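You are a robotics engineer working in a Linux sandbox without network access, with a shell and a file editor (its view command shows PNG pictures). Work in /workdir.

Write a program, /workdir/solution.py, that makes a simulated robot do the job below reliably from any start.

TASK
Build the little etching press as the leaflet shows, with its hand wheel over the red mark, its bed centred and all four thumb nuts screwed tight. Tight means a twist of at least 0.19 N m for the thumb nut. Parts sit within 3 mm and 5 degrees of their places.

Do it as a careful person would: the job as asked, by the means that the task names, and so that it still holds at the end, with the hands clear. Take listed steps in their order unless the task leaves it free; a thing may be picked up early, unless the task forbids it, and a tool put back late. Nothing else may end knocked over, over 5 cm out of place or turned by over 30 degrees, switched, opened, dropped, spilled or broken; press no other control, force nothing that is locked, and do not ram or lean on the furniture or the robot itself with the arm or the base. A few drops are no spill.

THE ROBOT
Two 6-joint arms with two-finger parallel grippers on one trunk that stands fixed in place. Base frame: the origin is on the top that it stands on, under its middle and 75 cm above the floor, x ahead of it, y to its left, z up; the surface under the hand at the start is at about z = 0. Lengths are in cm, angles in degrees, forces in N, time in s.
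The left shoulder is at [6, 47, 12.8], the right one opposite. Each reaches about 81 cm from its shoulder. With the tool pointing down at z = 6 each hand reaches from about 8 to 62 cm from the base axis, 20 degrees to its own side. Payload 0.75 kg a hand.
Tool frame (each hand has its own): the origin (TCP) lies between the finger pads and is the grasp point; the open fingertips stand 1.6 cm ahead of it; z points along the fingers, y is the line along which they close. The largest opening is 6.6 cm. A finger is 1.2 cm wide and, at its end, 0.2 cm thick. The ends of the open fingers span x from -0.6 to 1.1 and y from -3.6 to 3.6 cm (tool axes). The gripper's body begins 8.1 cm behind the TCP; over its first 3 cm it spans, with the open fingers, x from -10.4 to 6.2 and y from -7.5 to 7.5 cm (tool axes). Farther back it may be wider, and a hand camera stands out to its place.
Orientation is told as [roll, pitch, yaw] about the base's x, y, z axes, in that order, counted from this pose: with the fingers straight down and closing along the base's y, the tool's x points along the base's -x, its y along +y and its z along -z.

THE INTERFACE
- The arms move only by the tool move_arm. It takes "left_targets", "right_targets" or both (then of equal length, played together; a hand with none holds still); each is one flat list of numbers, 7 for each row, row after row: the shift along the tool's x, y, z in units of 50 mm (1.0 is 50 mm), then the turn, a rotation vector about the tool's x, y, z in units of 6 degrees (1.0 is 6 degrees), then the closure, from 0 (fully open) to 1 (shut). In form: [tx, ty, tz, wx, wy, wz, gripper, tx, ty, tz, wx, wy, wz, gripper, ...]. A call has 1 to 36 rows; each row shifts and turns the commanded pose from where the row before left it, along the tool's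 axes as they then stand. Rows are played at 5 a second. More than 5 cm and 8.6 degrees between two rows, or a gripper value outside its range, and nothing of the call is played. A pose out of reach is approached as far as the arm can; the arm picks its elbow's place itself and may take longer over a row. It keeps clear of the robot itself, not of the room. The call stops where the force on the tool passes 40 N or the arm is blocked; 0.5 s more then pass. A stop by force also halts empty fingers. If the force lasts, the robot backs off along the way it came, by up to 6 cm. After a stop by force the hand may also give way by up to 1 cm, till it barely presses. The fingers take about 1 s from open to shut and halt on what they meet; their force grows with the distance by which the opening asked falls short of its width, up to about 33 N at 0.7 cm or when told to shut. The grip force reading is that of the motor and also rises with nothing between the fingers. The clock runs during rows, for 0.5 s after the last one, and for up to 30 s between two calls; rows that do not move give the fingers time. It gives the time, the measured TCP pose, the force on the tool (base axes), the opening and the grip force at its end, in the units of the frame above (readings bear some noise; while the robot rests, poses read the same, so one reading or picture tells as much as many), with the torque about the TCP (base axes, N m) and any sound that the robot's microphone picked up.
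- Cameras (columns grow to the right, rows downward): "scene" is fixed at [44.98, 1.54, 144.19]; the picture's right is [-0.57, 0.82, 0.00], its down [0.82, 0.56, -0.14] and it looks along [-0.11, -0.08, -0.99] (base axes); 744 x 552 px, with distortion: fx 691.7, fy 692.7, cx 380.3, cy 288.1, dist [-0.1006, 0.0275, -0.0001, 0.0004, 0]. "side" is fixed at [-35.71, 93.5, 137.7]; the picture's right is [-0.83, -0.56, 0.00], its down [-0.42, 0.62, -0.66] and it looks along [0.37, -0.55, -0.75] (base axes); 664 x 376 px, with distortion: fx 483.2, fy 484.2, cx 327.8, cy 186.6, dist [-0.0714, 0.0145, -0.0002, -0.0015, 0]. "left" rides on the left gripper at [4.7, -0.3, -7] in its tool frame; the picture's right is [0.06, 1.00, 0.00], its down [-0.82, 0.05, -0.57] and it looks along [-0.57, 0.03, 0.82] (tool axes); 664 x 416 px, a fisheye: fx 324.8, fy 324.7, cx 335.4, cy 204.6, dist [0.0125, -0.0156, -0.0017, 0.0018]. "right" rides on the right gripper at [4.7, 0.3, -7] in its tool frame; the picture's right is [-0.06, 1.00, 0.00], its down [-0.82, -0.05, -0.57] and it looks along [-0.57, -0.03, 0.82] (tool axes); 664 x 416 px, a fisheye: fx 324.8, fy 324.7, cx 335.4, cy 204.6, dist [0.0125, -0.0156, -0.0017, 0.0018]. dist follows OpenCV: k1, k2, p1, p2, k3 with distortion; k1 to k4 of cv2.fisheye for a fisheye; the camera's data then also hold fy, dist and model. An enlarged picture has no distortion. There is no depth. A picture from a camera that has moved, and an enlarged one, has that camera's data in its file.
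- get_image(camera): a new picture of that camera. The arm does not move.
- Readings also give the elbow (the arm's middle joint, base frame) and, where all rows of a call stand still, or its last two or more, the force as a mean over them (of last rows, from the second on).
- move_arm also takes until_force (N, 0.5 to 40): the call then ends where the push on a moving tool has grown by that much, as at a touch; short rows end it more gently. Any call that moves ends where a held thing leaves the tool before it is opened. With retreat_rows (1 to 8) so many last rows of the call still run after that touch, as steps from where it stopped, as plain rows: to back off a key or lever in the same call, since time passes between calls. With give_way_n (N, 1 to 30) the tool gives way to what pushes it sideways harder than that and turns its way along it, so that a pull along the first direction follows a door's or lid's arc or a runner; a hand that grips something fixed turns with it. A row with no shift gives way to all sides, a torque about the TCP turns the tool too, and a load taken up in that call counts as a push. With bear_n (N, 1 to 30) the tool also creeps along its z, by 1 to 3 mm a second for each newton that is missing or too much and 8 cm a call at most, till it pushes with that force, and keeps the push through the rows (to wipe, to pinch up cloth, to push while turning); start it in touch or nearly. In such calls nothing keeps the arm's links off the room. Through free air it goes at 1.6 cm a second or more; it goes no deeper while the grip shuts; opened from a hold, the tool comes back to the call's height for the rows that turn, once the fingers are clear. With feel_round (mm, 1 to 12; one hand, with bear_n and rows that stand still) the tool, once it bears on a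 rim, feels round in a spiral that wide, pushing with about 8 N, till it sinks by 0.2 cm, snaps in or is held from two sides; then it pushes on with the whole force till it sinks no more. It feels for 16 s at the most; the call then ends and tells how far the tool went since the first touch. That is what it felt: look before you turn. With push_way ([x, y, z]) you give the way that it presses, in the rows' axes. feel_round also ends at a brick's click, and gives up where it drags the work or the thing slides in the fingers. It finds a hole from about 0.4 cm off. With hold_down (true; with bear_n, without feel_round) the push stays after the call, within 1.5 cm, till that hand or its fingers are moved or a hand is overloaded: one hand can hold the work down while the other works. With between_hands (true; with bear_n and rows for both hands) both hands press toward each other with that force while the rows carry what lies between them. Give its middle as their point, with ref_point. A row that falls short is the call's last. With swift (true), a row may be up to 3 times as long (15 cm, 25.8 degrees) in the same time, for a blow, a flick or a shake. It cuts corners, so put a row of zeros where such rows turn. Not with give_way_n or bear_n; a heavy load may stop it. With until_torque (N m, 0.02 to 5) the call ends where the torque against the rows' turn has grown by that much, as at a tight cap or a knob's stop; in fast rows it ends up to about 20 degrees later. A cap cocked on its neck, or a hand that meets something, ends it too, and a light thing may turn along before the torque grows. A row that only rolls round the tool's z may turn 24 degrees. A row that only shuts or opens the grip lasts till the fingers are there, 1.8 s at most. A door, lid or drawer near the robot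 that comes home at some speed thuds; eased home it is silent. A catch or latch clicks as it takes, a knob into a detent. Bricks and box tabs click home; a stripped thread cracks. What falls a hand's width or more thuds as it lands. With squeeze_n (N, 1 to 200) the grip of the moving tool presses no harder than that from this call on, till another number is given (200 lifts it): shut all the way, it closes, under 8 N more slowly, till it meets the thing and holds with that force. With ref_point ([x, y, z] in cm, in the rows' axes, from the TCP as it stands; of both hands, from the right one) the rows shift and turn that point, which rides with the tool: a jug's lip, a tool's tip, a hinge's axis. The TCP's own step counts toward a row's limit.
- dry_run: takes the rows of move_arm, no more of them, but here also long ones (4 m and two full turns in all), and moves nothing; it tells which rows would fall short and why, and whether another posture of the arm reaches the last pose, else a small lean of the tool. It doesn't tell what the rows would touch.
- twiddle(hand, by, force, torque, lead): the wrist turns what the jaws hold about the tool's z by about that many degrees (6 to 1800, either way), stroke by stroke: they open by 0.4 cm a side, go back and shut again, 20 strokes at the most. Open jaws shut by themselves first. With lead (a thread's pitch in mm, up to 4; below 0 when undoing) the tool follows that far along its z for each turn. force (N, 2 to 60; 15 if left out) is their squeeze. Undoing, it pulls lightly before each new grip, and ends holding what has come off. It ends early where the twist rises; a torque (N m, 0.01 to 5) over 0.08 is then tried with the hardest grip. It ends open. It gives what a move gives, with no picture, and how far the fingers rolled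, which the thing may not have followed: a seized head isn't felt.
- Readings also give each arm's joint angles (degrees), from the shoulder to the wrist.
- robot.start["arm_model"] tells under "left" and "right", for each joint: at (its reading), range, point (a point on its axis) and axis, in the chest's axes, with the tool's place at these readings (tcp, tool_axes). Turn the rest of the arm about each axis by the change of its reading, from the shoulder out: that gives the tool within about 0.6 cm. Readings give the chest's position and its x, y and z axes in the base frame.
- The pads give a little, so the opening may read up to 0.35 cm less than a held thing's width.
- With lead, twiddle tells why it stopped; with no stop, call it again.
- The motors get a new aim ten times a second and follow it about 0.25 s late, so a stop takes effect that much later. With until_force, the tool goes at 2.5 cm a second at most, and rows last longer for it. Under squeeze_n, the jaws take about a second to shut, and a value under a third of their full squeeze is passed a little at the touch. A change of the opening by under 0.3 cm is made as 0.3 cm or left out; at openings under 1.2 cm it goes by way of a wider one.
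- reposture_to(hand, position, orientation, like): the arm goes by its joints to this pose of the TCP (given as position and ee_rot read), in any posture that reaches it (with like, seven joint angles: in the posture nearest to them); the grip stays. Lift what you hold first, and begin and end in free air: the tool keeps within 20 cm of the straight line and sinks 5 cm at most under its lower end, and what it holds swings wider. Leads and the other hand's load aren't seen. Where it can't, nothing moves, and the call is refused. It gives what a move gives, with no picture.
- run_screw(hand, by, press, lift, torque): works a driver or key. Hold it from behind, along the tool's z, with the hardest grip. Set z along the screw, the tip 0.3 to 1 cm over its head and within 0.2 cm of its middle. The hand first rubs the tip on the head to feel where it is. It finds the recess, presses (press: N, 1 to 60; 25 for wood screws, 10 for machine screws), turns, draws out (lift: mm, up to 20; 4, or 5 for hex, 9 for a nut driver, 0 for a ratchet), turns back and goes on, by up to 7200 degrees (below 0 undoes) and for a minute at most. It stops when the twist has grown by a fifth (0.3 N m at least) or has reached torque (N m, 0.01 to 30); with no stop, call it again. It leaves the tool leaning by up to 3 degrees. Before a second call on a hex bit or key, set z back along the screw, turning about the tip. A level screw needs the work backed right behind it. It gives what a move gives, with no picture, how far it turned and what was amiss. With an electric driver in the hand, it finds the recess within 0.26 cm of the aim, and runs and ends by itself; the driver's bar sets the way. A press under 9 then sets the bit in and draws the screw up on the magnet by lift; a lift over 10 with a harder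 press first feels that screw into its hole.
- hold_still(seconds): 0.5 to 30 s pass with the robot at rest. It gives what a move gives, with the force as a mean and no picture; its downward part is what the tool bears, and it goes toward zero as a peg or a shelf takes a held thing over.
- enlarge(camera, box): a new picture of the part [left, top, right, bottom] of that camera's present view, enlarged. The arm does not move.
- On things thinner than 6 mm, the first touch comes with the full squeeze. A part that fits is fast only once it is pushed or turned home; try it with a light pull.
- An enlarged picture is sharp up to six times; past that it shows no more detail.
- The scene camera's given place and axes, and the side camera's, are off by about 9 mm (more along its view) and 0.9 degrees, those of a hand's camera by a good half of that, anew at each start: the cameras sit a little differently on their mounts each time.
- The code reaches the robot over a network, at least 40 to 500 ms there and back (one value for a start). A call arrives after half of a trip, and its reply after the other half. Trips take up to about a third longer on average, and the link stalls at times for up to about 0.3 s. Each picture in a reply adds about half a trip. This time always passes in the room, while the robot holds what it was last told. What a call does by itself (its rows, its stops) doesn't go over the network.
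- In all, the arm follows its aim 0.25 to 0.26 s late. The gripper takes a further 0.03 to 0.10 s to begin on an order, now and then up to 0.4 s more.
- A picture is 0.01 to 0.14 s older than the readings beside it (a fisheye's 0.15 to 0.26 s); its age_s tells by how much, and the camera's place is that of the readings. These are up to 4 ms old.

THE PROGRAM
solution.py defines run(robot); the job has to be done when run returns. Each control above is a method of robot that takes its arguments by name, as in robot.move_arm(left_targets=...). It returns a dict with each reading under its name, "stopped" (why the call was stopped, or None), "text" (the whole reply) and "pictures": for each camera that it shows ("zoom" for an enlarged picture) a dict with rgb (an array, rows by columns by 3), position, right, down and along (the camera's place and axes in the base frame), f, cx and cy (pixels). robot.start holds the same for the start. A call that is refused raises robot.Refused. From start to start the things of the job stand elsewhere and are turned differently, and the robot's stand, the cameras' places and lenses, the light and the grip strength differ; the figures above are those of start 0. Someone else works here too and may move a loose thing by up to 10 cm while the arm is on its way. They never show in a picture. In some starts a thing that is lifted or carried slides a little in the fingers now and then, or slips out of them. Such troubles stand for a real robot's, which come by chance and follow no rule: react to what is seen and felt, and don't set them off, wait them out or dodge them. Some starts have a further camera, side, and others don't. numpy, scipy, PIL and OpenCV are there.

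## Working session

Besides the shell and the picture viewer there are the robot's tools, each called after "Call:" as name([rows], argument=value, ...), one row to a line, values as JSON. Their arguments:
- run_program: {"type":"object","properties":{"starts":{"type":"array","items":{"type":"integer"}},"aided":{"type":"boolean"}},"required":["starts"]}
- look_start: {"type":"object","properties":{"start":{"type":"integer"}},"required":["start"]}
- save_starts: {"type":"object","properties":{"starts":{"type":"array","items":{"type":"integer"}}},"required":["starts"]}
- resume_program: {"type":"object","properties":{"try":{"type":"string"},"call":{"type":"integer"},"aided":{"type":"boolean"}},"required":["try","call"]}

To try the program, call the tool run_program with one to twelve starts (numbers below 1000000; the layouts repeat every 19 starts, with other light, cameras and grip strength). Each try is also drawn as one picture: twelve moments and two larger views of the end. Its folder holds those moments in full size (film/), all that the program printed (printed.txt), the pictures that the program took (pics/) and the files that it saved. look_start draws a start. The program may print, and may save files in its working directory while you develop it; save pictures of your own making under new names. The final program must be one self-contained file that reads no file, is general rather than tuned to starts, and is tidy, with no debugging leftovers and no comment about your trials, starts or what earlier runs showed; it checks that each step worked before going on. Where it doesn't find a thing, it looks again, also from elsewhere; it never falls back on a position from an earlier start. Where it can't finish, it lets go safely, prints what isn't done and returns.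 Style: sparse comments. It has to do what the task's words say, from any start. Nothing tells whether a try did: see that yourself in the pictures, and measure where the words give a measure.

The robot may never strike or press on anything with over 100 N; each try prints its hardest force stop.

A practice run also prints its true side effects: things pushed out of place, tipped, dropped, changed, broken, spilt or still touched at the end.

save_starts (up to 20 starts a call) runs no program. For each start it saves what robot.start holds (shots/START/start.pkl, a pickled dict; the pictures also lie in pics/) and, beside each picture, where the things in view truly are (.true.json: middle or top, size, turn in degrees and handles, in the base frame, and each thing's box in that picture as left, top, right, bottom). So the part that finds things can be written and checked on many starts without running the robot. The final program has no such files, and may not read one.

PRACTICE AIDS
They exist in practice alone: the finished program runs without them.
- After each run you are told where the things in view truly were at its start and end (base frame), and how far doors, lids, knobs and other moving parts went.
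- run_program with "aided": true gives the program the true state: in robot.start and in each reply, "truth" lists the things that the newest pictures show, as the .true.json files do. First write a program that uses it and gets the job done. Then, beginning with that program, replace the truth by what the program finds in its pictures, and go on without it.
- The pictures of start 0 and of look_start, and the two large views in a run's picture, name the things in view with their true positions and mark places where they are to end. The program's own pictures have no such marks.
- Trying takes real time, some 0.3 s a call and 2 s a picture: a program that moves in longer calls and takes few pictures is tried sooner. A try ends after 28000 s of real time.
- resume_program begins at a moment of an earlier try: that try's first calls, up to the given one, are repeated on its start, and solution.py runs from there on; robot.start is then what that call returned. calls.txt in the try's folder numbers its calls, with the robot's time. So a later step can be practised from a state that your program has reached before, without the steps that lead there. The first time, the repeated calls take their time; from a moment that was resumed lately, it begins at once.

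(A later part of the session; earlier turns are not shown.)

```bash
cd /workdir && cat src/35_find.py src/40_arm.py
```

```text
# ---------------------------------------------------------------- finding things

def disc(diameter):
    return cv2.getStructuringElement(cv2.MORPH_ELLIPSE, (int(diameter / Chart.STEP) | 1,) * 2)


class Chart:
    """The table from above, pieced together from views. Rows run along x and columns along y."""

    STEP, ORIGIN, SIZE = 0.16, np.array([-6.0, -64.0]), (425, 800)
    grid = np.dstack([ORIGIN + STEP * np.indices(SIZE).transpose(1, 2, 0), np.full(SIZE, 1.5)])

    def __init__(self, views):
        self.views = views
        total, weights = np.zeros(self.grid.shape, np.float32), np.zeros(self.SIZE, np.float32)
        coarse = self.grid[2::5, 2::5]
        for view in views:
            sharp = view.sharpness(coarse.reshape(-1, 3)).reshape(coarse.shape[:2])
            inside = ramp(cv2.distanceTransform((sharp > 0).astype(np.uint8), cv2.DIST_L2, 3), 1, 4)
            weight = cv2.resize((inside * sharp ** 6).astype(np.float32), self.SIZE[::-1]) ** 2
            total += view.sample(cv2.resize(view.project(coarse).astype(np.float32), self.SIZE[::-1])) * weight[..., None]
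            weights += weight
        self.rgb, self.shown = total / (weights[..., None] + 1e-20), weights > 1e-9
        inner = cv2.erode(self.shown.astype(np.uint8), disc(0.8))
        self.grain = [cv2.GaussianBlur(layer * inner, (0, 0), 0.8) for layer in self.edges(tone(self.rgb), 4.0)]

    @classmethod
    def cell(cls, P):
        cells = np.clip(np.round((P[..., :2] - cls.ORIGIN) / cls.STEP), 0, np.array(cls.SIZE) - 1)
        return tuple(np.moveaxis(np.nan_to_num(cells).astype(int), -1, 0))

    @staticmethod
    def edges(image, knee):
        """Edge strength, up to 1, times the cosine and the sine of twice its direction."""
        cos, sin, power = slopes(image)
        return np.array([cos, sin]) / (power + knee ** 2)

    def paint(self, image, shape, T, origin):
        for planes, _, _ in shape.solids:
            own = shape.hull[(shape.hull @ planes[:, :3].T + planes[:, 3]).max(1) < 1e-6]
            cells = (apply(T, own)[:, 1::-1] - origin[::-1]) / self.STEP
            cv2.fillConvexPoly(image, cv2.convexHull(np.round(16 * cells).astype(np.int32)), 1, shift=4)
        return image

    def apart(self, placed):
        """How far each cell lies from the placed shapes, seen from above."""
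        image = np.zeros(self.SIZE, np.uint8)
        for shape, T in placed:
            self.paint(image, shape, T, self.ORIGIN)
        return cv2.distanceTransform(1 - image, cv2.DIST_L2, 5) * self.STEP

    def ground(self, B):
        """Which cells are table top, and their heights. The mat is known by the colour round the base."""
        def region(mask, width):
            mask = cv2.morphologyEx(mask.astype(np.uint8), cv2.MORPH_OPEN, disc(width))
            labels = cv2.connectedComponents(mask)[1]
            return (labels == labels[self.cell(B[:3, 3])]).astype(np.uint8)

        hue = np.log(cv2.medianBlur(self.rgb.astype(np.uint8), 7) + 8.0)
        hue -= hue.mean(2, keepdims=True)
        apart = self.apart([(BASE.shape, B)])
        to_mat = norm(hue - np.median(hue[(apart > 1) & (apart < 2.5) & self.shown], 0))
        to_wood = norm(hue - np.median(hue[(to_mat > 0.2) & (apart < 20) & self.shown], 0))
        mat = region((to_mat < np.minimum(to_wood, 0.2)) & self.shown | (apart < 1), 3.2)
        cv2.fillConvexPoly(mat, np.round(cv2.boxPoints(cv2.minAreaRect(cv2.findNonZero(mat)))).astype(np.int32), 1)
        table = region((to_wood < np.minimum(to_mat, 0.22)) & self.shown | (cv2.dilate(mat, disc(1.5)) > 0), 1.2)
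        return cv2.morphologyEx(table, cv2.MORPH_CLOSE, disc(9)) > 0, np.where(apart == 0, PLATE, MAT * mat)

    def guesses(self, kind, rest, free, count):
        """Where the outline of a kind fits best: x, y and yaw."""
        n = int(norm(kind.shape.hull @ rest[:2].T).max() / self.STEP) + 4
        colour = (likeness(self.rgb, kind.colour) * free).astype(np.float32)
        j, i, w, h = cv2.boundingRect((cv2.blur(colour, (7, 7)) > 0.5).astype(np.uint8))
        window = np.s_[max(i - n, 0):i + h + n, max(j - n, 0):j + w + n]
        colour = colour[window]
        scores, yaws = [], kind.yaws(rest, 15 if n < 15 else 7.5)
        for yaw in yaws:
            patch = self.paint(np.zeros((2 * n + 1,) * 2, np.float32), kind.shape, frame(R=rot(Z * yaw) @ rest), np.full(2, -n * self.STEP))
            pattern = self.edges(cv2.GaussianBlur(patch, (0, 0), 0.8), 0.25)
            outline = sum(cv2.filter2D(a[window], -1, b) for a, b in zip(self.grain, pattern / np.hypot(*pattern).sum()))
            scores.append((outline + 0.1) * cv2.filter2D(colour, -1, patch / patch.sum()) ** 2)
        best, found = np.max(scores, 0) * free[window], []
        for _ in range(count):
            i, j = np.unravel_index(best.argmax(), best.shape)
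            if best[i, j] > 0.06:
                found.append((*self.grid[window][i, j, :2], yaws[np.argmax([score[i, j] for score in scores])]))
            cv2.circle(best, (int(j), int(i)), max(9, n // 2), 0, -1)
        return found

    def find(self, kind, count, area, heights, known, hints=()):
        """Fits of up to count things of a kind in the area, apart from the known shapes; the best first."""
        free = area & self.shown & (self.apart(known) > 0.3)
        starts, fits, found = list(hints), [], []
        for rest in kind.rests:
            for (x, y, yaw), more in itertools.product(self.guesses(kind, rest, free, 2 * count), kind.yaws(rest, 180)):
                starts.append(kind.lying(rest, x, y, heights[self.cell(np.array([x, y]))], yaw + more))
        for T in starts:
            worth = [view.sharpness(apply(T, kind.shape.hull), known).mean() for view in self.views]
            views = [self.views[i] for i in np.argsort(worth)[:-4:-1] if worth[i] > 0.4 * max(worth)]
            fits.append(Fit(views, kind.shape, T, loose((0.4, 0.4, 0.3), (4, 4, 5)), others=known))
        for fit in sorted(fits, key=lambda fit: -fit.score):
            core = apply(fit.T, 0.6 * kind.shape.skin)
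            if fit.score > 0.33 and all(kind.shape.distance(apply(inv(other.T), core)).min() > 0.1 for other in found):
                found.append(fit)
        return [fit if kind in CRADLES else self.rested(kind, fit, heights) for fit in found[:count]]

    def rested(self, kind, fit, heights):
        """The fit of a thing that lies flat, if the pictures allow it."""
        up = fit.T[2, :3]
        level = np.sign(up) * (np.abs(up) == np.abs(up).max())
        if kind in (SLEEVE, NUT) and abs(up[2]) < 0.7:
            level = up * [1, 1, 0]
        R = swing(fit.T[:3, :3] @ level, Z) @ fit.T[:3, :3]
        T = frame((*fit.T[:2, 3], heights[self.cell(fit.T[:3, 3])] - (kind.shape.hull @ R[2]).min()), R)
        eye = fit.views[0].T[:3, 3]
        T[:3, 3] = eye + (fit.T[:3, 3] - eye) * (T[2, 3] - eye[2]) / (fit.T[2, 3] - eye[2])
        flat = Fit(fit.views, kind.shape, T, loose((0.1, 0.1, 0.04), (0.2, 0.2, 2)), others=fit.others)
        return flat if flat.score > fit.score - 0.04 and abs(T[2, 3] - fit.T[2, 3]) < 0.6 else fit

# ---------------------------------------------------------------- the arms

HAND = np.array([[0.0, 0, 1], [0, 1, 0], [-1, 0, 0]])


def forward(Q, lengths):
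    """Tool poses, from the shoulder, for rows of waist, shoulder, elbow and three wrist angles."""
    Q = np.atleast_2d(Q)
    upper = Rotation.from_euler("ZY", Q[:, :2], degrees=True)
    fore = Rotation.from_euler("ZY", np.c_[Q[:, 0], Q[:, 1] + Q[:, 2]], degrees=True)
    hand = fore * Rotation.from_euler("XYX", Q[:, 3:], degrees=True)
    T = np.tile(np.eye(4), (len(Q), 1, 1))
    T[:, :3, :3] = hand.as_matrix() @ HAND
    T[:, :3, 3] = sum(length * link.apply(X) for length, link in zip(lengths, (upper, fore, hand)))
    return T


def inverse(T, lengths):
    """The angles with the elbow up and the wrist bent down; nan where out of reach."""
    T = np.reshape(T, (-1, 4, 4))
    a, b, c = lengths
    W = T[:, :3, 3] - c * T[:, :3, 2]
    with np.errstate(invalid="ignore"):
        elbow = np.arccos((norm(W) ** 2 - a * a - b * b) / (2 * a * b))
    waist = np.arctan2(W[:, 1], W[:, 0])
    shoulder = -np.arctan2(W[:, 2], norm(W[:, :2])) - np.arctan2(b * np.sin(elbow), a + b * np.cos(elbow))
    M = Rotation.from_euler("ZY", np.c_[waist, np.nan_to_num(shoulder + elbow)]).inv().as_matrix() @ T[:, :3, :3] @ HAND.T
    wrist = np.arctan2(M[:, 1, 0], -M[:, 2, 0]), np.arccos(np.clip(M[:, 0, 0], -1, 1)), np.arctan2(M[:, 0, 1], M[:, 0, 2])
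    return np.degrees(np.column_stack([waist, shoulder, elbow, *wrist]))


class Link:
    """The robot, with its newest readings."""

    def __init__(self, robot):
        self.robot, self.last = robot, dict(robot.start)

    def call(self, control, **arguments):
        reply = getattr(self.robot, control)(**arguments)
        self.last.update(reply)
        return reply

    def picture(self, camera, box=None):
        if box is None:
            return View(self.call("get_image", camera=camera)["pictures"][camera])
        return View(self.call("enlarge", camera=camera, box=[int(round(v)) for v in box])["pictures"]["zoom"])


class Body:
    """An arm's true geometry: how its joints' zeros, its foot and its camera differ from what is read."""

    DOUBT = np.r_[0.7, 0.7, 0.7, 2, 2, 1.5, 1, 1, 0.2, 0.3, 0.3, 0.4, 0.4, 0.7, 0.35, 0.35, 0.35, 4, 4, 8]

    def __init__(self, shoulder, lengths, camera):
        self.shoulder, self.lengths, self.stated = shoulder, lengths, camera
        self.sightings, self.agreed = [], 0
        self.set(np.zeros(20))

    def set(self, x):
        self.x, self.zero = x, x[:6]
        self.foot = frame(self.shoulder + x[6:9], rot([x[9], x[10], 0]))
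        self.camera = self.stated @ frame(x[11:14], rot(x[14:17]))

    def poses(self, Q):
        return self.foot @ forward(Q + self.zero, self.lengths)

    def joints(self, T):
        return inverse(inv(self.foot) @ np.asarray(T), self.lengths) - self.zero

    def learn(self, q, eye, fit, B, settled):
        """Takes in a fit of the base, seen from the camera pose eye at the joint angles q. Gives the base's pose."""
        noise = fit.cov + np.diag(np.repeat([0.02, 0.05], 3) ** 2)
        self.sightings.append((q, inv(fit.T) @ eye, np.linalg.inv(np.linalg.cholesky(noise))))
        Q, eyes, weight = map(np.array, zip(*self.sightings))

        def base():
            return B if settled else frame(B[:3, 3] + [*self.x[17:19], 0], rot(Z * self.x[19]) @ B[:3, :3])

        def misfit(x):
            self.set(x * self.DOUBT)
            T, seen = self.poses(Q) @ self.camera, base() @ eyes
            turn = Rotation.from_matrix(seen[:, :3, :3] @ T[:, :3, :3].transpose(0, 2, 1)).as_rotvec(degrees=True)
            return np.r_[np.einsum("nij,nj->ni", weight, np.c_[seen[:, :3, 3] - T[:, :3, 3], turn]).ravel(), x]

        best = least_squares(misfit, np.r_[self.x[:17], 0, 0, 0] / self.DOUBT, loss="soft_l1", f_scale=2.5, max_nfev=25)
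        misses = np.abs(misfit(best.x)[:-20]).reshape(-1, 6).max(1)
        self.agreed = int(np.sum(misses < 6))
        return base()


class Stopped(Exception):
    """A move did not go through."""


class Arm:
    """One arm: its rows, the sag and friction of its joints, and its camera."""

    def __init__(self, link, name):
        self.link, self.name = link, name
        model = link.last["arm_model"][name]
        points = np.array(model["point"])
        self.shoulder = points[1] + link.last["chest position"]
        self.side = np.sign(self.shoulder[1])
        self.lengths = norm(np.diff([points[1], points[3], points[5], model["tcp"]], axis=0))
        self.lens = View(link.last["pictures"][name])
        self.body = Body(self.shoulder, self.lengths, inv(self.reading) @ self.lens.T)
        real = [0, 1, 3, 4, 5, 6]
        self.limits = np.array(model["range"])[real].T + (self.q - np.array(model["at"])[real]) * [0, 1, 1, 0, 1, 0]
        self.closure = 0.0
        self.order = self.aim = None
        self.way, self.bias = np.zeros(6), np.zeros(6)

    def read(self, key):
        return self.link.last[f"{self.name}_{key}"]

    @property
    def reading(self):
        return frame(self.read("position"), Rotation.from_euler("xyz", self.read("ee_rot"), degrees=True).as_matrix() @ DOWN)

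    @property
    def q(self):
        return inverse(shifted(self.reading, -self.shoulder), self.lengths)[0]

    @property
    def pose(self):
        return self.body.poses(self.q)[0]

    def lead(self, Q, way):
        """By how much the aim has to lead the joints, against weight and friction."""
        Q = np.atleast_2d(Q)
        upper, fore, roll, pitch = np.radians([Q[:, 1], Q[:, 1] + Q[:, 2], Q[:, 3], Q[:, 4]])
        out = np.cos(fore) * np.cos(pitch) - np.sin(fore) * np.sin(pitch) * np.cos(roll)
        upper, fore, none = np.cos(upper), np.cos(fore), 0 * out
        sag = np.c_[none, -1.08 * upper - 0.5 * fore - 0.3 * out, -0.65 * fore - 0.3 * out,
                    0.6 * np.sin(roll) * np.sin(pitch), -0.35 * out, none]
        return sag + way * (np.array([0.21, 0.3, 0.28, 0.1, 0.1, 0.36]) + 0.42 * np.abs(sag))

    def command(self, control, **arguments):
        try:
            reply = self.link.call(control, **arguments)
        except self.link.robot.Refused as refusal:
            raise Stopped(str(refusal))
        if reply["stopped"] or any("out of reach" in key for key in reply):
            self.order = None
            raise Stopped(reply["stopped"] or "out of reach")
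        return reply

    def anchor(self):
        """Gives the arm a known commanded pose where it stands."""
        self.way, self.bias = np.zeros(6), np.zeros(6)
        self.aim = self.q + self.lead(self.q, 0)[0]
        order = shifted(forward(self.aim, self.lengths)[0], self.shoulder)
        angles = Rotation.from_matrix(order[:3, :3] @ DOWN).as_euler("xyz", degrees=True)
        self.command("reposture_to", hand=self.name, position=order[:3, 3].tolist(), orientation=angles.tolist(),
                     like=list(self.read("joint angles")))
        self.order = order

    def play(self, aims, **options):
        rows = []
        for T in frame(self.shoulder) @ forward(aims, self.lengths):
            for pose in between(self.order, T, 4.9, 8.4):
                step = inv(self.order) @ pose
                rows += [*step[:3, 3] / 5, *rotvec(step) / 6, self.closure]
                self.order = pose
        self.aim = np.atleast_2d(aims)[-1]
        for i in range(0, len(rows), 7 * 36):
            self.command("move_arm", **{f"{self.name}_targets": [float(v) for v in rows[i:i + 7 * 36]]}, **options)

    def follow(self, Q, speed=3.5, rest=0):
        """Goes along a path of joint angles, at up to speed cm a row."""
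        if self.order is None:
            self.anchor()
        Q = np.r_[[self.q], np.atleast_2d(Q)]
        if not np.isfinite(Q).all():
            raise Stopped("out of reach")
        T = forward(Q, self.lengths)
        turn = Rotation.from_matrix(T[1:, :3, :3] @ T[:-1, :3, :3].transpose(0, 2, 1)).magnitude()
        rows = np.r_[0, np.cumsum(np.maximum(norm(np.diff(T[:, :3, 3], axis=0)) / speed, np.degrees(turn) / 7) + 1e-6)]
        pace = np.r_[0.5, np.ones(int(rows[-1])), 0.4] if rows[-1] > 1 else np.ones(1)
        at = np.r_[0, np.cumsum(pace)] / pace.sum() * rows[-1]
        Q = np.column_stack([np.interp(at, rows, joint) for joint in Q.T])
        aims, mark = [], Q[0]
        for q in Q[1:]:
            moved = np.abs(q - mark) > [0.03, 0.04, 0.05, 0.1, 0.1, 0.15]
            self.way, mark = np.where(moved, np.sign(q - mark), self.way), np.where(moved, q, mark)
            aims.append(q + self.lead(q, self.way)[0] + self.bias)
        self.play(aims + aims[-1:] * rest)

    def trim(self):
        """In free air: takes up what the readings show of the lead that is needed."""
        if self.order is not None:
            self.bias = np.clip(self.aim - self.q - self.lead(self.q, self.way)[0], -2, 2)

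    def glide(self, T, speed=2.0, rest=0):
        self.follow(self.body.joints(between(self.pose, T, 0.5, 2)), speed, rest)

    def settle(self, T, points, within, tries=5):
        """Brings points that ride with the tool to where they are at T, to within so much along x, y and z."""
        for i in range(tries):
            if (np.abs(apply(T, points) - apply(self.pose, points)) < np.multiply(within, 1 + 0.06 * i)).all():
                return
            self.trim()
            self.glide(T)

    def grip(self, opening, **options):
        if self.order is None:
            self.anchor()
        self.closure = float(np.clip(1 - opening / OPEN, 0, 1))
        self.play([self.aim], **options)
        return self.read("grip_width")

    def mount(self, view, q):
        view.T = self.body.poses(q)[0] @ self.body.camera
        view.blind = [(finger_shape(round(self.read("grip_width"), 1)), inv(self.body.camera))]
        return view

    def look(self, box=None):
        view = self.link.picture(self.name, box)
        view.q = self.q
        return self.mount(view, self.q)

    def study(self, points):
        """A whole picture, and one enlarged round the points."""
        view = self.look()
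        uv = np.clip(view.project(points), 0, view.size)
        half = np.clip(0.55 * np.ptp(uv, axis=0).max() + 25, 70, 170)
        middle = np.clip((uv.min(0) + uv.max(0)) / 2, half, view.size - half)
        return [view, self.look([*(middle - half), *(middle + half)])]
```

```bash
cd /workdir && cat src/50_plan.py
```

```text
# ---------------------------------------------------------------- free space

CRUISE = 14.5    # the hand and its load travel above this height


class Space:
    """What the arms have to keep clear of."""

    def __init__(self, arms):
        self.arms, self.things, self.B = arms, [], None
        self.outer, self.far = 59.5, 52.0
        self.table, self.heights = np.ones(Chart.SIZE, bool), np.zeros(Chart.SIZE)
        stand = Shape().drum(O, 40 * Z, 5.0)
        for arm in arms:
            foot = arm.shoulder * [1, 1, 0]
            stand.drum(foot, foot + 0.6 * Z, 10.5).drum(foot, foot + 17 * Z, 7.8)
        self.stand, self.cradles = [(stand, frame())], []

    def placed(self, skip=()):
        base = [] if self.B is None else [(BASE.shape, self.B)]
        return base + [(thing.shape, thing.T) for thing in self.things if thing not in skip]

    def height(self, shape, poses):
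        hull = shape.hull @ poses[..., :3, :3].swapaxes(-1, -2) + poses[..., None, :3, 3]
        return (hull[..., 2] - self.heights[Chart.cell(hull)]).min(-1)

    def room(self, arm, Q):
        """How much room the joint limits, the elbow and the forearm leave; below 0 where there is none."""
        Q = np.atleast_2d(Q)
        lo = np.maximum(arm.limits[0] + 3, [-180, -180, 17, -110, 18, -180])
        hi = np.minimum(arm.limits[1] - 3, [180, 180, 155, 110, 180, 180])
        waist, upper, fore = np.radians([Q[:, 0], Q[:, 1], Q[:, 1] + Q[:, 2]])
        out, up = arm.lengths[0] * np.cos(upper), arm.shoulder[2] - arm.lengths[0] * np.sin(upper)
        room = np.where(out < 0, self.outer - 7.5 - arm.side * (arm.shoulder[1] + out * np.sin(waist)), 9)
        posts = [] if self.B is None else [(apply(self.B, (x, y, POST_TOP)), 0.4) for x in (-3, 3) for y in (-5, 5)]
        for top, r in [(99 * Z, 5.0)] + posts:
            x, y, _ = top - arm.shoulder
            along, aside = x * np.cos(waist) + y * np.sin(waist) - out, y * np.cos(waist) - x * np.sin(waist)
            run = np.clip(along / np.maximum(np.cos(fore), 0.05), 0, arm.lengths[1])
            room = np.minimum(room, np.maximum(np.hypot(along - run * np.cos(fore), aside) - r, up - run * np.sin(fore) - top[2]) - 4)
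        return np.nan_to_num(np.minimum(np.minimum(Q - lo, hi - Q).min(1) / 3, room), nan=-9)

    def clearance(self, shape, poses, skip=(), cap=1.5):
        """How far a shape at each of the poses stays from the things and from the edges of the work place."""
        poses = np.reshape(poses, (-1, 4, 4))
        points = np.concatenate([apply(T, other.skin) for other, T in self.stand + self.cradles + self.placed(skip)])
        hull = shape.hull @ poses[:, :3, :3].transpose(0, 2, 1) + poses[:, None, :3, 3]
        points = points[((points > hull.min((0, 1)) - cap) & (points < hull.max((0, 1)) + cap)).all(1)]
        slope = (self.far + 0.7 * hull[..., 2] - hull[..., 0]) * 0.8
        clear = np.minimum(slope, self.outer - np.abs(hull[..., 1])).min(1).clip(max=cap)
        for i, T in enumerate(poses):
            near = points[((points > hull[i].min(0) - cap) & (points < hull[i].max(0) + cap)).all(1)]
            if len(near) and clear[i] > 0:
                clear[i] = min(clear[i], shape.distance(apply(inv(T), near), cap).min())
        return clear

    def spots(self, count=5):
        """Free places on the table that both arms reach."""
        P = np.array([(x, y, 0.0) for x in np.arange(8, 40, 2) for y in np.arange(-24, 25, 3)])
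        points = np.concatenate([apply(T, shape.skin) for shape, T in self.stand + self.cradles + self.placed()])
        points = points[points[:, 2] < 5][:, :2]
        ring = Chart.cell(P[:, None] + circle(O, Z, 3.5, 12)[0])
        worth = np.array([min(norm(points - p[:2]).min(), 9) for p in P])
        worth -= 0.3 * np.max([norm(P - arm.shoulder) for arm in self.arms], 0)
        worth -= 99 * ((np.ptp(self.heights[ring], axis=1) > 0) | ~self.table[ring].all(1))
        found = []
        for _ in range(count):
            found.append(P[worth.argmax()] + Z * self.heights[Chart.cell(P[worth.argmax()])])
            worth -= 20 * (norm(P - found[-1]) < 4.5)
        return found

    def route(self, arm, shape, goal):
        """A path of joint angles to goal that goes up and over everything, or None."""
        a, b, _ = arm.lengths

        def polar(q):
            upper, fore = np.radians([q[1], q[1] + q[2]])
            return np.r_[q[0], a * np.cos(upper) + b * np.cos(fore), -a * np.sin(upper) - b * np.sin(fore), q[3], q[1] + q[2] + q[4], q[5]]

        def joints(P):
            elbow = np.arccos(np.clip((P[:, 1] ** 2 + P[:, 2] ** 2 - a * a - b * b) / (2 * a * b), -1, 1))
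            shoulder = np.degrees(-np.arctan2(P[:, 2], P[:, 1]) - np.arctan2(b * np.sin(elbow), a + b * np.cos(elbow)))
            return np.c_[P[:, 0], shoulder, np.degrees(elbow), P[:, 3], P[:, 4] - shoulder - np.degrees(elbow), P[:, 5]]

        def lowest(P):
            T = arm.body.poses(joints(P))
            return (T[:, 2, :3] @ shape.hull.T).min(1) + T[:, 2, 3]

        def raised(p, by):
            h = p[2] + max(by, 0)
            p = np.r_[p[0], np.clip(p[1], 29, np.sqrt((a + b - 1.2) ** 2 - h * h)), h, p[3:]]
            p[4] -= max(0, joints(p[None])[0, 4] - arm.limits[1, 4] + 6)
            return p

        def spare(Q):
            poses = arm.body.poses(Q)
            return np.minimum(self.clearance(shape, poses), self.height(shape, poses))

        first, last = polar(arm.q), polar(goal)
        paths = [[first, last]] if norm(arm.body.poses(goal)[0, :3, 3] - arm.pose[:3, 3]) < 8 or lowest(np.linspace(first, last, 9)).min() > CRUISE else []
        for extra, direct in itertools.product((0, 2, 5, 9), (0, 0.5)):
            ends = [raised(p, CRUISE + extra - lowest(p[None])[0]) for p in (first, last)]
            bends = [np.r_[p[:2], p[2] + direct * (end[2] - p[2]), p[3:]] for p, end in zip((first, last), ends)]
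            paths.append([first, bends[0], *ends, bends[1], last])
        least = min(1.0, *spare([arm.q, goal])) - 0.15
        for points in paths:
            P = np.concatenate([np.linspace(p, n, 3 + int(norm((n - p) * [0.6, 0.8, 0.8, 0.3, 0.3, 0.15])))[1:] for p, n in zip(points, points[1:])])
            Q = joints(P)
            if self.room(arm, Q).min() > min(-0.5, self.room(arm, arm.q)[0] - 0.5) and spare(Q).min() >= least:
                return Q
        return None


# ---------------------------------------------------------------- grasps

class Move:
    """One visit of a hand to a stop: the part's pose there, the tool's, and the opening to come or leave with."""

    def __init__(self, stop, arm, pose, tool, width, opening, up):
        self.stop, self.arm, self.pose, self.tool = stop, arm, pose, tool
        self.width, self.opening, self.up = width, opening, up
        self.hover = self.above(stop.lift)

    def above(self, height):
        return shifted(self.pose @ self.tool, self.up * height)


class Stop:
    """A place where a part is taken or left, with a cost for each of its poses there and each hold (arm and grasp)."""

    def __init__(self, plan, T, lift, thing=None, seat=None):
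        self.plan, self.space, self.lift, self.thing, self.seat = plan, plan.space, lift, thing, seat
        self.poses, self.moves = T @ plan.kind.turns, {}
        tools = self.poses[:, None] @ plan.grasps
        lean = np.degrees(np.arccos(np.clip(-tools[..., 2, 2], -1, 1)))
        screwed = seat is not None and seat.kind is NUT
        ok = (lean < (8 if screwed else 58)) & (np.abs(tools[..., 2, 1]) < 0.25)
        cost = np.full((len(self.poses), 2, len(plan.grasps)), np.inf)
        for i, arm in enumerate(self.space.arms if ok.any() else ()):
            low, high = arm.body.joints(tools[ok]), arm.body.joints(frame(lift * Z) @ tools[ok])
            room = np.minimum(self.space.room(arm, low), self.space.room(arm, high))
            price = (lean[ok] / (18 if seat else 25)) ** 2 + (np.clip(48 - high[:, 2], 0, 99) / 18) ** 2 + 0.3 * np.clip(3 - room, 0, 3)
            price += (high[:, 5] + 180) / 60 if screwed else 0
            if seat or thing:
                price += 0.4 * ~alike(frame(lift * Z) @ tools[ok], arm.pose)
                price += sum(2.5 * alike(tools[ok], T) for other, T in plan.failures if other is arm)
            cost[:, i][ok] = np.where(room > 0, price, np.inf)
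        self.cost = cost.reshape(len(self.poses), -1)

    def move(self, hold):
        """The cheapest way to use a hold here, or None if a look at its way in has just made it dearer."""
        key = self.cost[:, hold].argmin(), hold
        if key not in self.moves:
            self.moves[key], more = self.weigh(*key)
            self.cost[key] += more
            if more > 0.05:
                return None
        return self.moves[key]

    def weigh(self, k, hold):
        space, plan = self.space, self.plan
        i, g = divmod(hold, len(plan.grasps))
        pose, width = self.poses[k], plan.widths[g]
        T = pose @ plan.grasps[g]
        up = unit(Z - T[:3, 1] * T[2, 1]) if self.thing else Z
        heights = np.r_[0.1, 0.35, 0.6, 0.9, 1.3, np.arange(2, self.lift + 0.5)]
        path = np.array([shifted(T, up * h) for h in heights])
        best = None, np.inf
        for margin in (0.8, 0.45) if self.thing else (0.45,):
            opening = round(min(width + 2 * margin, OPEN), 1)
            clear = space.clearance(hand_shape(opening), path, plan.things if self.seat else [self.thing])
            if self.seat:
                clear = np.minimum.accumulate(clear[::-1])[::-1][:5 if self.seat.threaded else 2]
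                prices = np.where(clear > 0.03, 1.2 * heights[:len(clear)] + 6 * np.clip(0.6 - clear, 0, 1) ** 2, np.inf)
                rise, price = heights[prices.argmin()], prices.min()
            else:
                lowest = space.height(plan.kind.shape, pose)
                rise = max(0, 0.12 + np.clip(lowest, -0.3, 0) - space.height(hand_shape(opening), T))
                price = 5 * rise + 4 * np.clip(0.9 - clear.min(), 0, 1) ** 2 + 0.5 * (margin < 0.5 and self.thing is not None)
                if rise > 0.5 or clear.min() < 0.03:
                    price = np.inf
                if not self.thing and (abs(lowest) > 0.05 or space.clearance(plan.kind.shape, pose)[0] < 1.4):
                    price = np.inf
            if price < best[1]:
                move = Move(self, space.arms[i], pose, plan.grasps[g], width, opening, up)
                move.rise = rise
                best = move, price
        return best


def alike(poses, T):
    return (norm(poses[..., :3, 3] - T[:3, 3]) < 2.5) & (np.sum(poses[..., :3, :3] * T[:3, :3], (-1, -2)) > 2.85)


class Plan:
    """The cheapest chain of grasps that takes a part to its seat, by way of the table to turn it or to change hands."""

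    RELAY = 4.0

    def __init__(self, space, seat, things, load, failures):
        self.space, self.kind, self.things, self.failures = space, seat.kind, things, failures
        self.grasps = np.array(self.kind.grasps + ([load.grasp] if load else []))
        self.widths = self.kind.widths + ([load.width] if load else [])
        self.held = (space.arms.index(load.arm) + 1) * len(self.grasps) - 1 if load else None
        self.stops = [Stop(self, space.B @ seat.T, seat.lift, seat=seat)]
        self.sources = [] if load else [Stop(self, thing.T, self.lift(thing), thing) for thing in things]
        self.moves, self.cost = self.search()
        if self.cost > self.RELAY + 1:
            self.stops += [Stop(self, self.kind.lying(rest, *spot, yaw), 5.0) for spot in space.spots()
                           for rest in self.kind.rests for yaw in self.kind.yaws(rest, 30)]
            self.moves, self.cost = self.search()

    def lift(self, thing):
        hull = apply(inv(self.space.B) @ thing.T, thing.shape.hull)
        among_posts = (np.abs(hull.mean(0)[:2]) < [10, 7.5]).all()
        return max(5.5, among_posts * (POST_TOP + 1.4 - hull[:, 2].min()))

    def search(self):
        least = np.array([stop.cost.min(0) for stop in self.stops])
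        while True:
            value = np.r_[0, np.full(len(least) - 1, np.inf)]
            for _ in range(5):
                onward = (least + value[:, None]).min(0)
                value[1:] = self.RELAY + (least[1:] + onward).min(1, initial=np.inf)
            if self.sources:
                totals = np.array([source.cost.min(0) + onward for source in self.sources])
                source, hold = np.unravel_index(totals.argmin(), totals.shape)
                total, moves = totals.min(), [(self.sources[source], hold)]
            else:
                hold, total, moves = self.held, onward[self.held], []
            if total > 60:
                return [], np.inf
            visited = []
            while 0 not in visited and len(visited) < 5:
                visited.append((least[:, hold] + value).argmin())
                moves.append((self.stops[visited[-1]], hold))
                if visited[-1]:
                    hold = (least[visited[-1]] + onward).argmin()
                    moves.append((self.stops[visited[-1]], hold))
            moves = [stop.move(hold) for stop, hold in moves]
            if all(moves):
                return moves, total
            least[visited] = [self.stops[i].cost.min(0) for i in visited]
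```

```bash
cd /workdir && cat src/60_job.py
```

```text
# ---------------------------------------------------------------- the job

class Unfinished(Exception):
    """The job cannot go on."""


class Load:
    """What a hand holds; grasp is the tool's pose in the part's frame."""

    def __init__(self, arm, thing, grasp, width):
        self.arm, self.thing, self.grasp, self.width = arm, thing, grasp, width

    @property
    def pose(self):
        return self.arm.pose @ inv(self.grasp)


class Job:
    def __init__(self, robot):
        self.link = Link(robot)
        self.arms = [Arm(self.link, name) for name in ("left", "right")]
        self.space = Space(self.arms)
        self.seats = leaflet()
        self.load, self.out, self.failures = None, set(self.arms), []

    # moving about

    def carried(self, arm):
        shape = hand_shape(round(arm.read("grip_width"), 1))
        if self.load and self.load.arm is arm:
            shape = Shape().include(shape, frame()).include(self.load.thing.shape, inv(self.load.grasp))
        return shape

    def travel(self, arm, T):
        for other in self.out - {arm}:
            self.park(other)
        self.out.add(arm)
        self.go(arm, T)

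    def go(self, arm, T):
        goal = arm.body.joints(T)[0]
        path = self.space.route(arm, self.carried(arm), goal) if np.isfinite(goal).all() else None
        if path is None:
            raise Stopped("no free way")
        arm.bias[:] = 0
        arm.follow(path)

    def park(self, arm):
        self.go(arm, frame((33, 42 * arm.side, 25), DOWN))
        self.out.discard(arm)

    def back_off(self, arm):
        """Straight up, as far as the arm reaches, till it is over everything."""
        arm.order, T = None, arm.pose
        lowest = apply(T, self.carried(arm).hull)[:, 2].min()
        path = arm.body.joints([shifted(T, h * Z) for h in np.arange(0.5, max(CRUISE - lowest, 1), 0.5)])
        path = path[np.cumprod(path[:, 2] > 12) > 0]
        try:
            if len(path):
                arm.follow(path, 1.5)
        except Stopped:
            pass

    # looking round

    def vantage(self, arm, point, spin, out, aside):
        for lean in range(0, 40, 5):
            R = rot(Z * heading(point - arm.shoulder)) @ rot([aside, -out - lean, 0]) @ rot(Z * spin) @ DOWN
            T = frame(point - R @ (arm.body.camera[:3, 3] + [-8, 0, 22.5]), R)
            T[2, 3] = max(T[2, 3], 17.5)
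            if self.space.room(arm, arm.body.joints(T))[0] > 0 and self.space.clearance(hand_shape(OPEN), T)[0] > 1:
                return T
        raise Stopped("no such view")

    def spot_base(self, view):
        """Looks for the base by its red mark, and where it is expected."""
        fits, eye = [], view.T[:3, 3]
        for _ in range(0 if self.space.B is None else 3):
            fits.append(Fit([view], BASE.shape, self.space.B, loose(0.5, 2.5), eye))
            if fits[-1].score > 0.55:
                break
        else:
            chart = Chart([view])
            for (x, y, yaw), more in itertools.product(chart.guesses(MARK, MARK.rests[0], chart.shown, 4), (0, 180)):
                T = frame((x, y, PLATE), rot(Z * (yaw + more))) @ frame(6.8 * Y)
                fits.append(Fit([view], BASE.shape, T, loose((0.5, 0.5, 1), (3, 3, 6)), np.array([x, y, PLATE])))
        for fit in sorted(fits, key=lambda fit: -fit.score)[:1]:
            fit = Fit([view], BASE.shape, fit.T, loose(0.5, 2.0), eye, search=False)
            if fit.score > 0.5 and fit.count > 90:
                return fit
        return None

    def calibrate(self, arm, settled):
        """Views the base from all round, which gives the arm's true geometry. Returns the views."""
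        space, views = self.space, []
        angles = [(0, 5, 0), (70, 30, 0), (140, 15, 25), (60, 10, -25), (-60, 35, 15), (-130, 10, -20), (-50, 10, 28)]
        angles += list(RNG.uniform((-150, 0, -28), (150, 35, 28), (14, 3)))
        for i, (spin, out, aside) in enumerate(angles):
            guess = np.array([32, 6 * arm.side, PLATE]) + min(i, 6) * RNG.uniform(-2, 2, 3) * [1, 2, 0]
            try:
                self.travel(arm, self.vantage(arm, (guess if space.B is None else space.B[:3, 3]) + 3 * Z, spin, out, aside))
            except Stopped:
                continue
            views.append(arm.look())
            fit = self.spot_base(views[-1])
            if fit:
                B = frame((*fit.T[:2, 3], PLATE), rot(Z * heading(fit.T[:3, 0]))) if space.B is None else space.B
                space.B = arm.body.learn(views[-1].q, views[-1].T, fit, B, settled)
            if arm.body.agreed >= 7:
                return [arm.mount(view, view.q) for view in views]
        raise Unfinished("the press's base was not found")

    def survey(self, arm, cells, views=(), height=23):
        """Takes pictures till all the cells have been seen well."""
        space, views = self.space, list(views)

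        def worth(view):
            return ramp(view.sharpness(cells, space.stand + space.placed()[:1]), 0.55, 0.8)

        seen, options, chosen = np.max([np.zeros(len(cells))] + [worth(view) for view in views], 0), [], []
        for cell in cells[RNG.integers(len(cells), size=260)]:
            R = rot(Z * heading(cell - arm.shoulder)) @ rot(Y * RNG.uniform(-12, 25)) @ rot(Z * RNG.uniform(0, 360)) @ DOWN
            reach = np.clip(norm((cell - arm.shoulder)[:2]) + RNG.uniform(-8, 8), 22, 46)
            T = frame(arm.shoulder * [1, 1, 0] + reach * unit((cell - arm.shoulder) * [1, 1, 0]) + height * Z, R)
            q = arm.body.joints(T)[0]
            if space.room(arm, q)[0] > 0.5 and space.clearance(hand_shape(OPEN), T)[0] > 1:
                options.append((T, worth(arm.mount(arm.lens, q))))
        while options and len(chosen) < 9:
            T, gain = max(options, key=lambda option: np.maximum(option[1] - seen, 0).sum())
            if np.maximum(gain - seen, 0).sum() < 3:
                break
            chosen.append(T)
            seen = np.maximum(seen, gain)
        while chosen:
            T = chosen.pop(np.argmin(norm((arm.body.joints(chosen) - arm.q) * [2, 1, 1, 1, 1, 1])))
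            try:
                self.travel(arm, T)
                views.append(arm.look())
            except Stopped:
                self.back_off(arm)
        return views

    def cells(self, arm):
        P = np.array([(x, y, 1.0) for x in range(0, 57, 2) for y in range(-59, 60, 2)])
        return P[(P[:, 1] * arm.side > -8) & (self.space.stand[0][0].distance(P * [1, 1, 0.3]) > 0.5)
                 & ((P[:, 0] > 10) | (np.abs(P[:, 1]) < 45)) & self.space.table[Chart.cell(P)]]

    def note(self, chart, kind, area=True):
        """Adds the parts of a kind that the chart shows and that are not known yet."""
        space = self.space
        missing = kind.count - sum(thing.kind is kind for thing in space.things)
        area = area & space.table & (chart.grid[..., 0] > -1)
        for fit in chart.find(kind, missing, area, space.heights, space.placed() + space.cradles) if missing else ():
            space.things.append(Thing(kind, fit.T))
            reach = apply(fit.T, kind.shape.hull)
            space.far, space.outer = max(space.far, reach[:, 0].max() + 2), max(space.outer, np.abs(reach[:, 1]).max() + 4.5)

    def explore(self):
        space, views = self.space, []
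        for arm in self.arms:
            arm.grip(OPEN)
        for arm in self.arms[::-1]:
            views += self.survey(arm, self.cells(arm), self.calibrate(arm, settled=space.B is not None))
        chart = Chart(views)
        space.table, space.heights = chart.ground(space.B)
        self.stock(chart)

    def stock(self, chart):
        space = self.space
        for kind in KINDS:
            self.note(chart, kind)
            for thing in space.things:
                if thing.kind is kind and kind in CRADLES:
                    space.cradles.append((CRADLES[kind], thing.T))

    def search(self, kind, near=None):
        """Looks for a missing part, first round where it was and then everywhere."""
        space = self.space
        known = sum(thing.kind is kind for thing in space.things)
        arms = sorted(self.arms, key=lambda arm: 0 if near is None else norm(near - arm.shoulder))
        rounds = [(arm, height, 200) for height in (22, 18) for arm in arms]
        for arm, height, radius in ([] if near is None else [(arms[0], 18, 13)]) + rounds:
            cells = self.cells(arm)
            cells = cells if near is None else cells[norm(cells - near) < radius]
            if len(cells):
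                arm.grip(OPEN)
                self.note(Chart(self.survey(arm, cells, height=height)), kind)
            if sum(thing.kind is kind for thing in space.things) > known:
                return

    # close looks

    def refind(self, arm, thing):
        """Renews a loose part's pose from the hand's camera."""
        space, kind = self.space, thing.kind
        arm.grip(OPEN)
        chart = Chart(arm.study(apply(thing.T, kind.shape.hull)))
        hints = [thing.T, thing.T @ frame(R=rot(180 * X * (kind in (BLOCK, NUT))))]
        near = norm(chart.grid - thing.T[:3, 3] * [1, 1, 0]) < 3.5
        fits = chart.find(kind, 1, near, space.heights, space.placed([thing]), hints)
        if fits and fits[0].score > 0.42:
            thing.T = fits[0].T
        else:
            self.lost(thing)

    def lost(self, thing):
        self.space.things.remove(thing)
        self.search(thing.kind, thing.T[:3, 3] * [1, 1, 0])

    def base_seen(self, views):
        """The motion from where the base should be to where these views put it."""
        space = self.space
        others = space.placed()[1:] + ([(self.load.thing.shape, self.load.pose)] if self.load else [])
        fit = Fit(views, BASE.shape, space.B, loose(0.06, 0.2), views[0].T[:3, 3], others, search=False)
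        return fit.T @ inv(space.B) if fit.score > 0.35 else frame()

    def inspect(self):
        """Renews the pose of the load in the fingers. Returns the views, or None if it is not seen there."""
        load, arm = self.load, self.load.arm
        shape, pad = load.thing.shape, apply(arm.pose, (PAD, 0, 0.9))
        views = arm.study(apply(load.pose, shape.hull))
        fits = [Fit(views, shape, load.pose, loose((0.2, 0.08, 0.2), (1.5, 3, 1.5), arm.pose), pad)]
        for tip in (0, 12, -12, 25, -25, 40, -40) * (fits[0].score < 0.5):
            T = twist(np.r_[O, arm.pose[:3, 1] * tip], pad) @ load.pose
            fits.append(Fit(views, shape, T, loose((0.7, 0.1, 0.4), (2, 6, 2), arm.pose), pad))
        best = max(fits, key=lambda fit: fit.score)
        if best.score < 0.35:
            return None
        load.grasp = inv(best.T) @ arm.pose
        return views

    def check_seat(self, arm, thing, seat):
        """Looks whether the part has come to rest in its seat, or else where it is."""
        space, shape, place = self.space, thing.shape, thing.T
        arm.grip(OPEN)
        views = arm.study(apply(place, shape.hull))
        error = self.base_seen(views)
        others = [(other, error @ T) for other, T in space.placed([thing])]
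        best = Fit(views, shape, error @ place, loose(seat.play, 0.7), others=others)
        if best.score < 0.6:
            rivals = [Fit(views, shape, shifted(error @ place, rise * Z), loose((0.2, 0.2, 0.3), 4.0), others=others)
                      for rise in np.arange(0, seat.entry + 0.7, 0.6)]
            best = max([best] + [fit for fit in rivals if fit.score > best.score + 0.07], key=lambda fit: fit.score)
        thing.T = inv(error) @ best.T
        miss = gap(thing.T, place)
        if best.score < 0.3:
            self.lost(thing)
        elif norm(miss[:3]) < 0.24 and norm(miss[3:]) < 3.5:
            thing.seated, seat.thing = True, thing

    # handling

    def holds(self):
        """Whether the load is still between the fingers; if not, it is looked for."""
        load = self.load
        if load.arm.read("grip_width") > load.width - 0.75:
            return True
        self.load = None
        self.back_off(load.arm)
        self.search(load.thing.kind, load.pose[:3, 3] * [1, 1, 0])
        return False

    def pick(self, move):
        arm, thing = move.arm, move.stop.thing
        tips = corners((0, -move.opening / 2, TIP), (1, move.opening / 2, TIP))
        arm.grip(move.opening)
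        top = apply(thing.T, thing.shape.hull)[:, 2].max() - apply(move.above(0), tips)[:, 2].min()
        over = move.above(min(top, 3.0) + 0.5)
        arm.trim()
        arm.glide(over)
        arm.settle(over, tips, (0.15, 0.15, 0.3))
        arm.trim()
        arm.glide(move.above(move.rise), 1.0)
        arm.settle(move.above(move.rise), tips, (0.25, 0.25, 0.15), 2)
        width = arm.grip(0)
        held = inv(arm.pose) @ thing.T
        if abs(width + 0.1 - move.width) < 0.45:
            held[1, 3] = 0
            self.load = Load(arm, thing, inv(held), move.width)
            self.space.things.remove(thing)
        else:
            self.failures.append((arm, move.above(0)))
            arm.grip(move.opening)
        arm.bias[:] = 0
        arm.glide(move.hover, 1.2)

    def release(self, move):
        load, self.load = self.load, None
        load.thing.T = load.pose
        self.space.things.append(load.thing)
        load.arm.grip(move.opening)
        load.arm.bias[:] = 0
        here = load.arm.pose
        load.arm.glide(shifted(here, (move.hover[2, 3] - here[2, 3]) * Z), 1.2)

    def put_down(self, move):
        arm, hull = move.arm, apply(inv(move.tool), self.load.thing.shape.hull)
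        arm.trim()
        arm.glide(move.above(0.9))
        arm.settle(move.above(0.9), hull, (0.3, 0.3, 0.25))
        arm.trim()
        arm.glide(move.above(-0.15), 0.6)
        self.release(move)

    def insert(self, move, error):
        """Lines the load up over its seat and lowers it. Returns whether it went in."""
        arm, seat, shape = move.arm, move.stop.seat, self.load.thing.shape
        low = apply(move.pose, shape.hull)[:, 2] < move.pose[2, 3] - 0.2
        points = apply(inv(move.tool), shape.hull[low] * [0.75, 0.75, 1])

        def lower(height, speed):
            arm.trim()
            arm.glide(error @ move.above(height), speed)
            return (apply(arm.pose, points) - apply(error @ move.above(height), points)).mean(0)[2] < 0.5

        lower(seat.entry + 0.35, 1.5)
        arm.settle(error @ move.above(seat.entry + 0.35), points, (0.07, 0.07, 0.22), 12)
        if seat.kind is NUT:
            return self.screw(move, error)
        if lower(max(seat.entry - 1.0, move.rise), 0.4):
            if seat.entry - 1.0 < move.rise or lower(move.rise, 0.7) or seat.threaded:
                return True
        self.failures.append((arm, move.above(0)))
        arm.bias[:] = 0
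        arm.glide(move.hover, 1.2)
        return False

    def screw(self, move, error):
        raise Unfinished("nuts")

    def fill(self, seat):
        space, looked, error = self.space, None, frame()
        self.failures = []
        for _ in range(45):
            things = [thing for thing in space.things if thing.kind is seat.kind and not thing.seated]
            if self.load and not self.holds():
                continue
            if not self.load and not things:
                self.search(seat.kind)
                continue
            moves = Plan(space, seat, things, self.load, self.failures).moves
            if not moves:
                raise Unfinished(f"no way was found to bring a {seat.kind.name} to its place")
            move, arm = moves[0], moves[0].arm
            try:
                subject = move.stop.thing or self.load
                if looked is not subject or not alike(move.hover, arm.pose):
                    self.travel(arm, move.hover)
                    looked = subject
                    if not self.load:
                        self.refind(arm, subject)
                    elif self.holds():
                        views = self.inspect()
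                        error = self.base_seen(views) if views and move.stop.seat else frame()
                    continue
                looked = None
                if not self.load:
                    self.pick(move)
                elif not move.stop.seat:
                    self.put_down(move)
                elif self.insert(move, error):
                    thing = self.load.thing
                    self.release(move)
                    thing.T = move.pose
                    self.check_seat(arm, thing, seat)
                    if seat.thing:
                        return
            except Stopped:
                looked = None
                self.failures.append((arm, move.above(0)))
                self.back_off(arm)
        raise Unfinished(f"a {seat.kind.name} would not go into its place")

    def build(self):
        self.explore()
        for seat in self.seats:
            self.fill(seat)

    def finish(self):
        for arm in self.arms:
            try:
                self.park(arm)
            except Stopped:
                self.back_off(arm)


def run(robot):
    job = Job(robot)
    try:
        job.build()
    except (Unfinished, Stopped) as trouble:
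        left = [seat.kind.name for seat in job.seats if not seat.thing]
        print(f"Not finished: {trouble}. Not in place: {', '.join(left)}.")
    job.finish()
```

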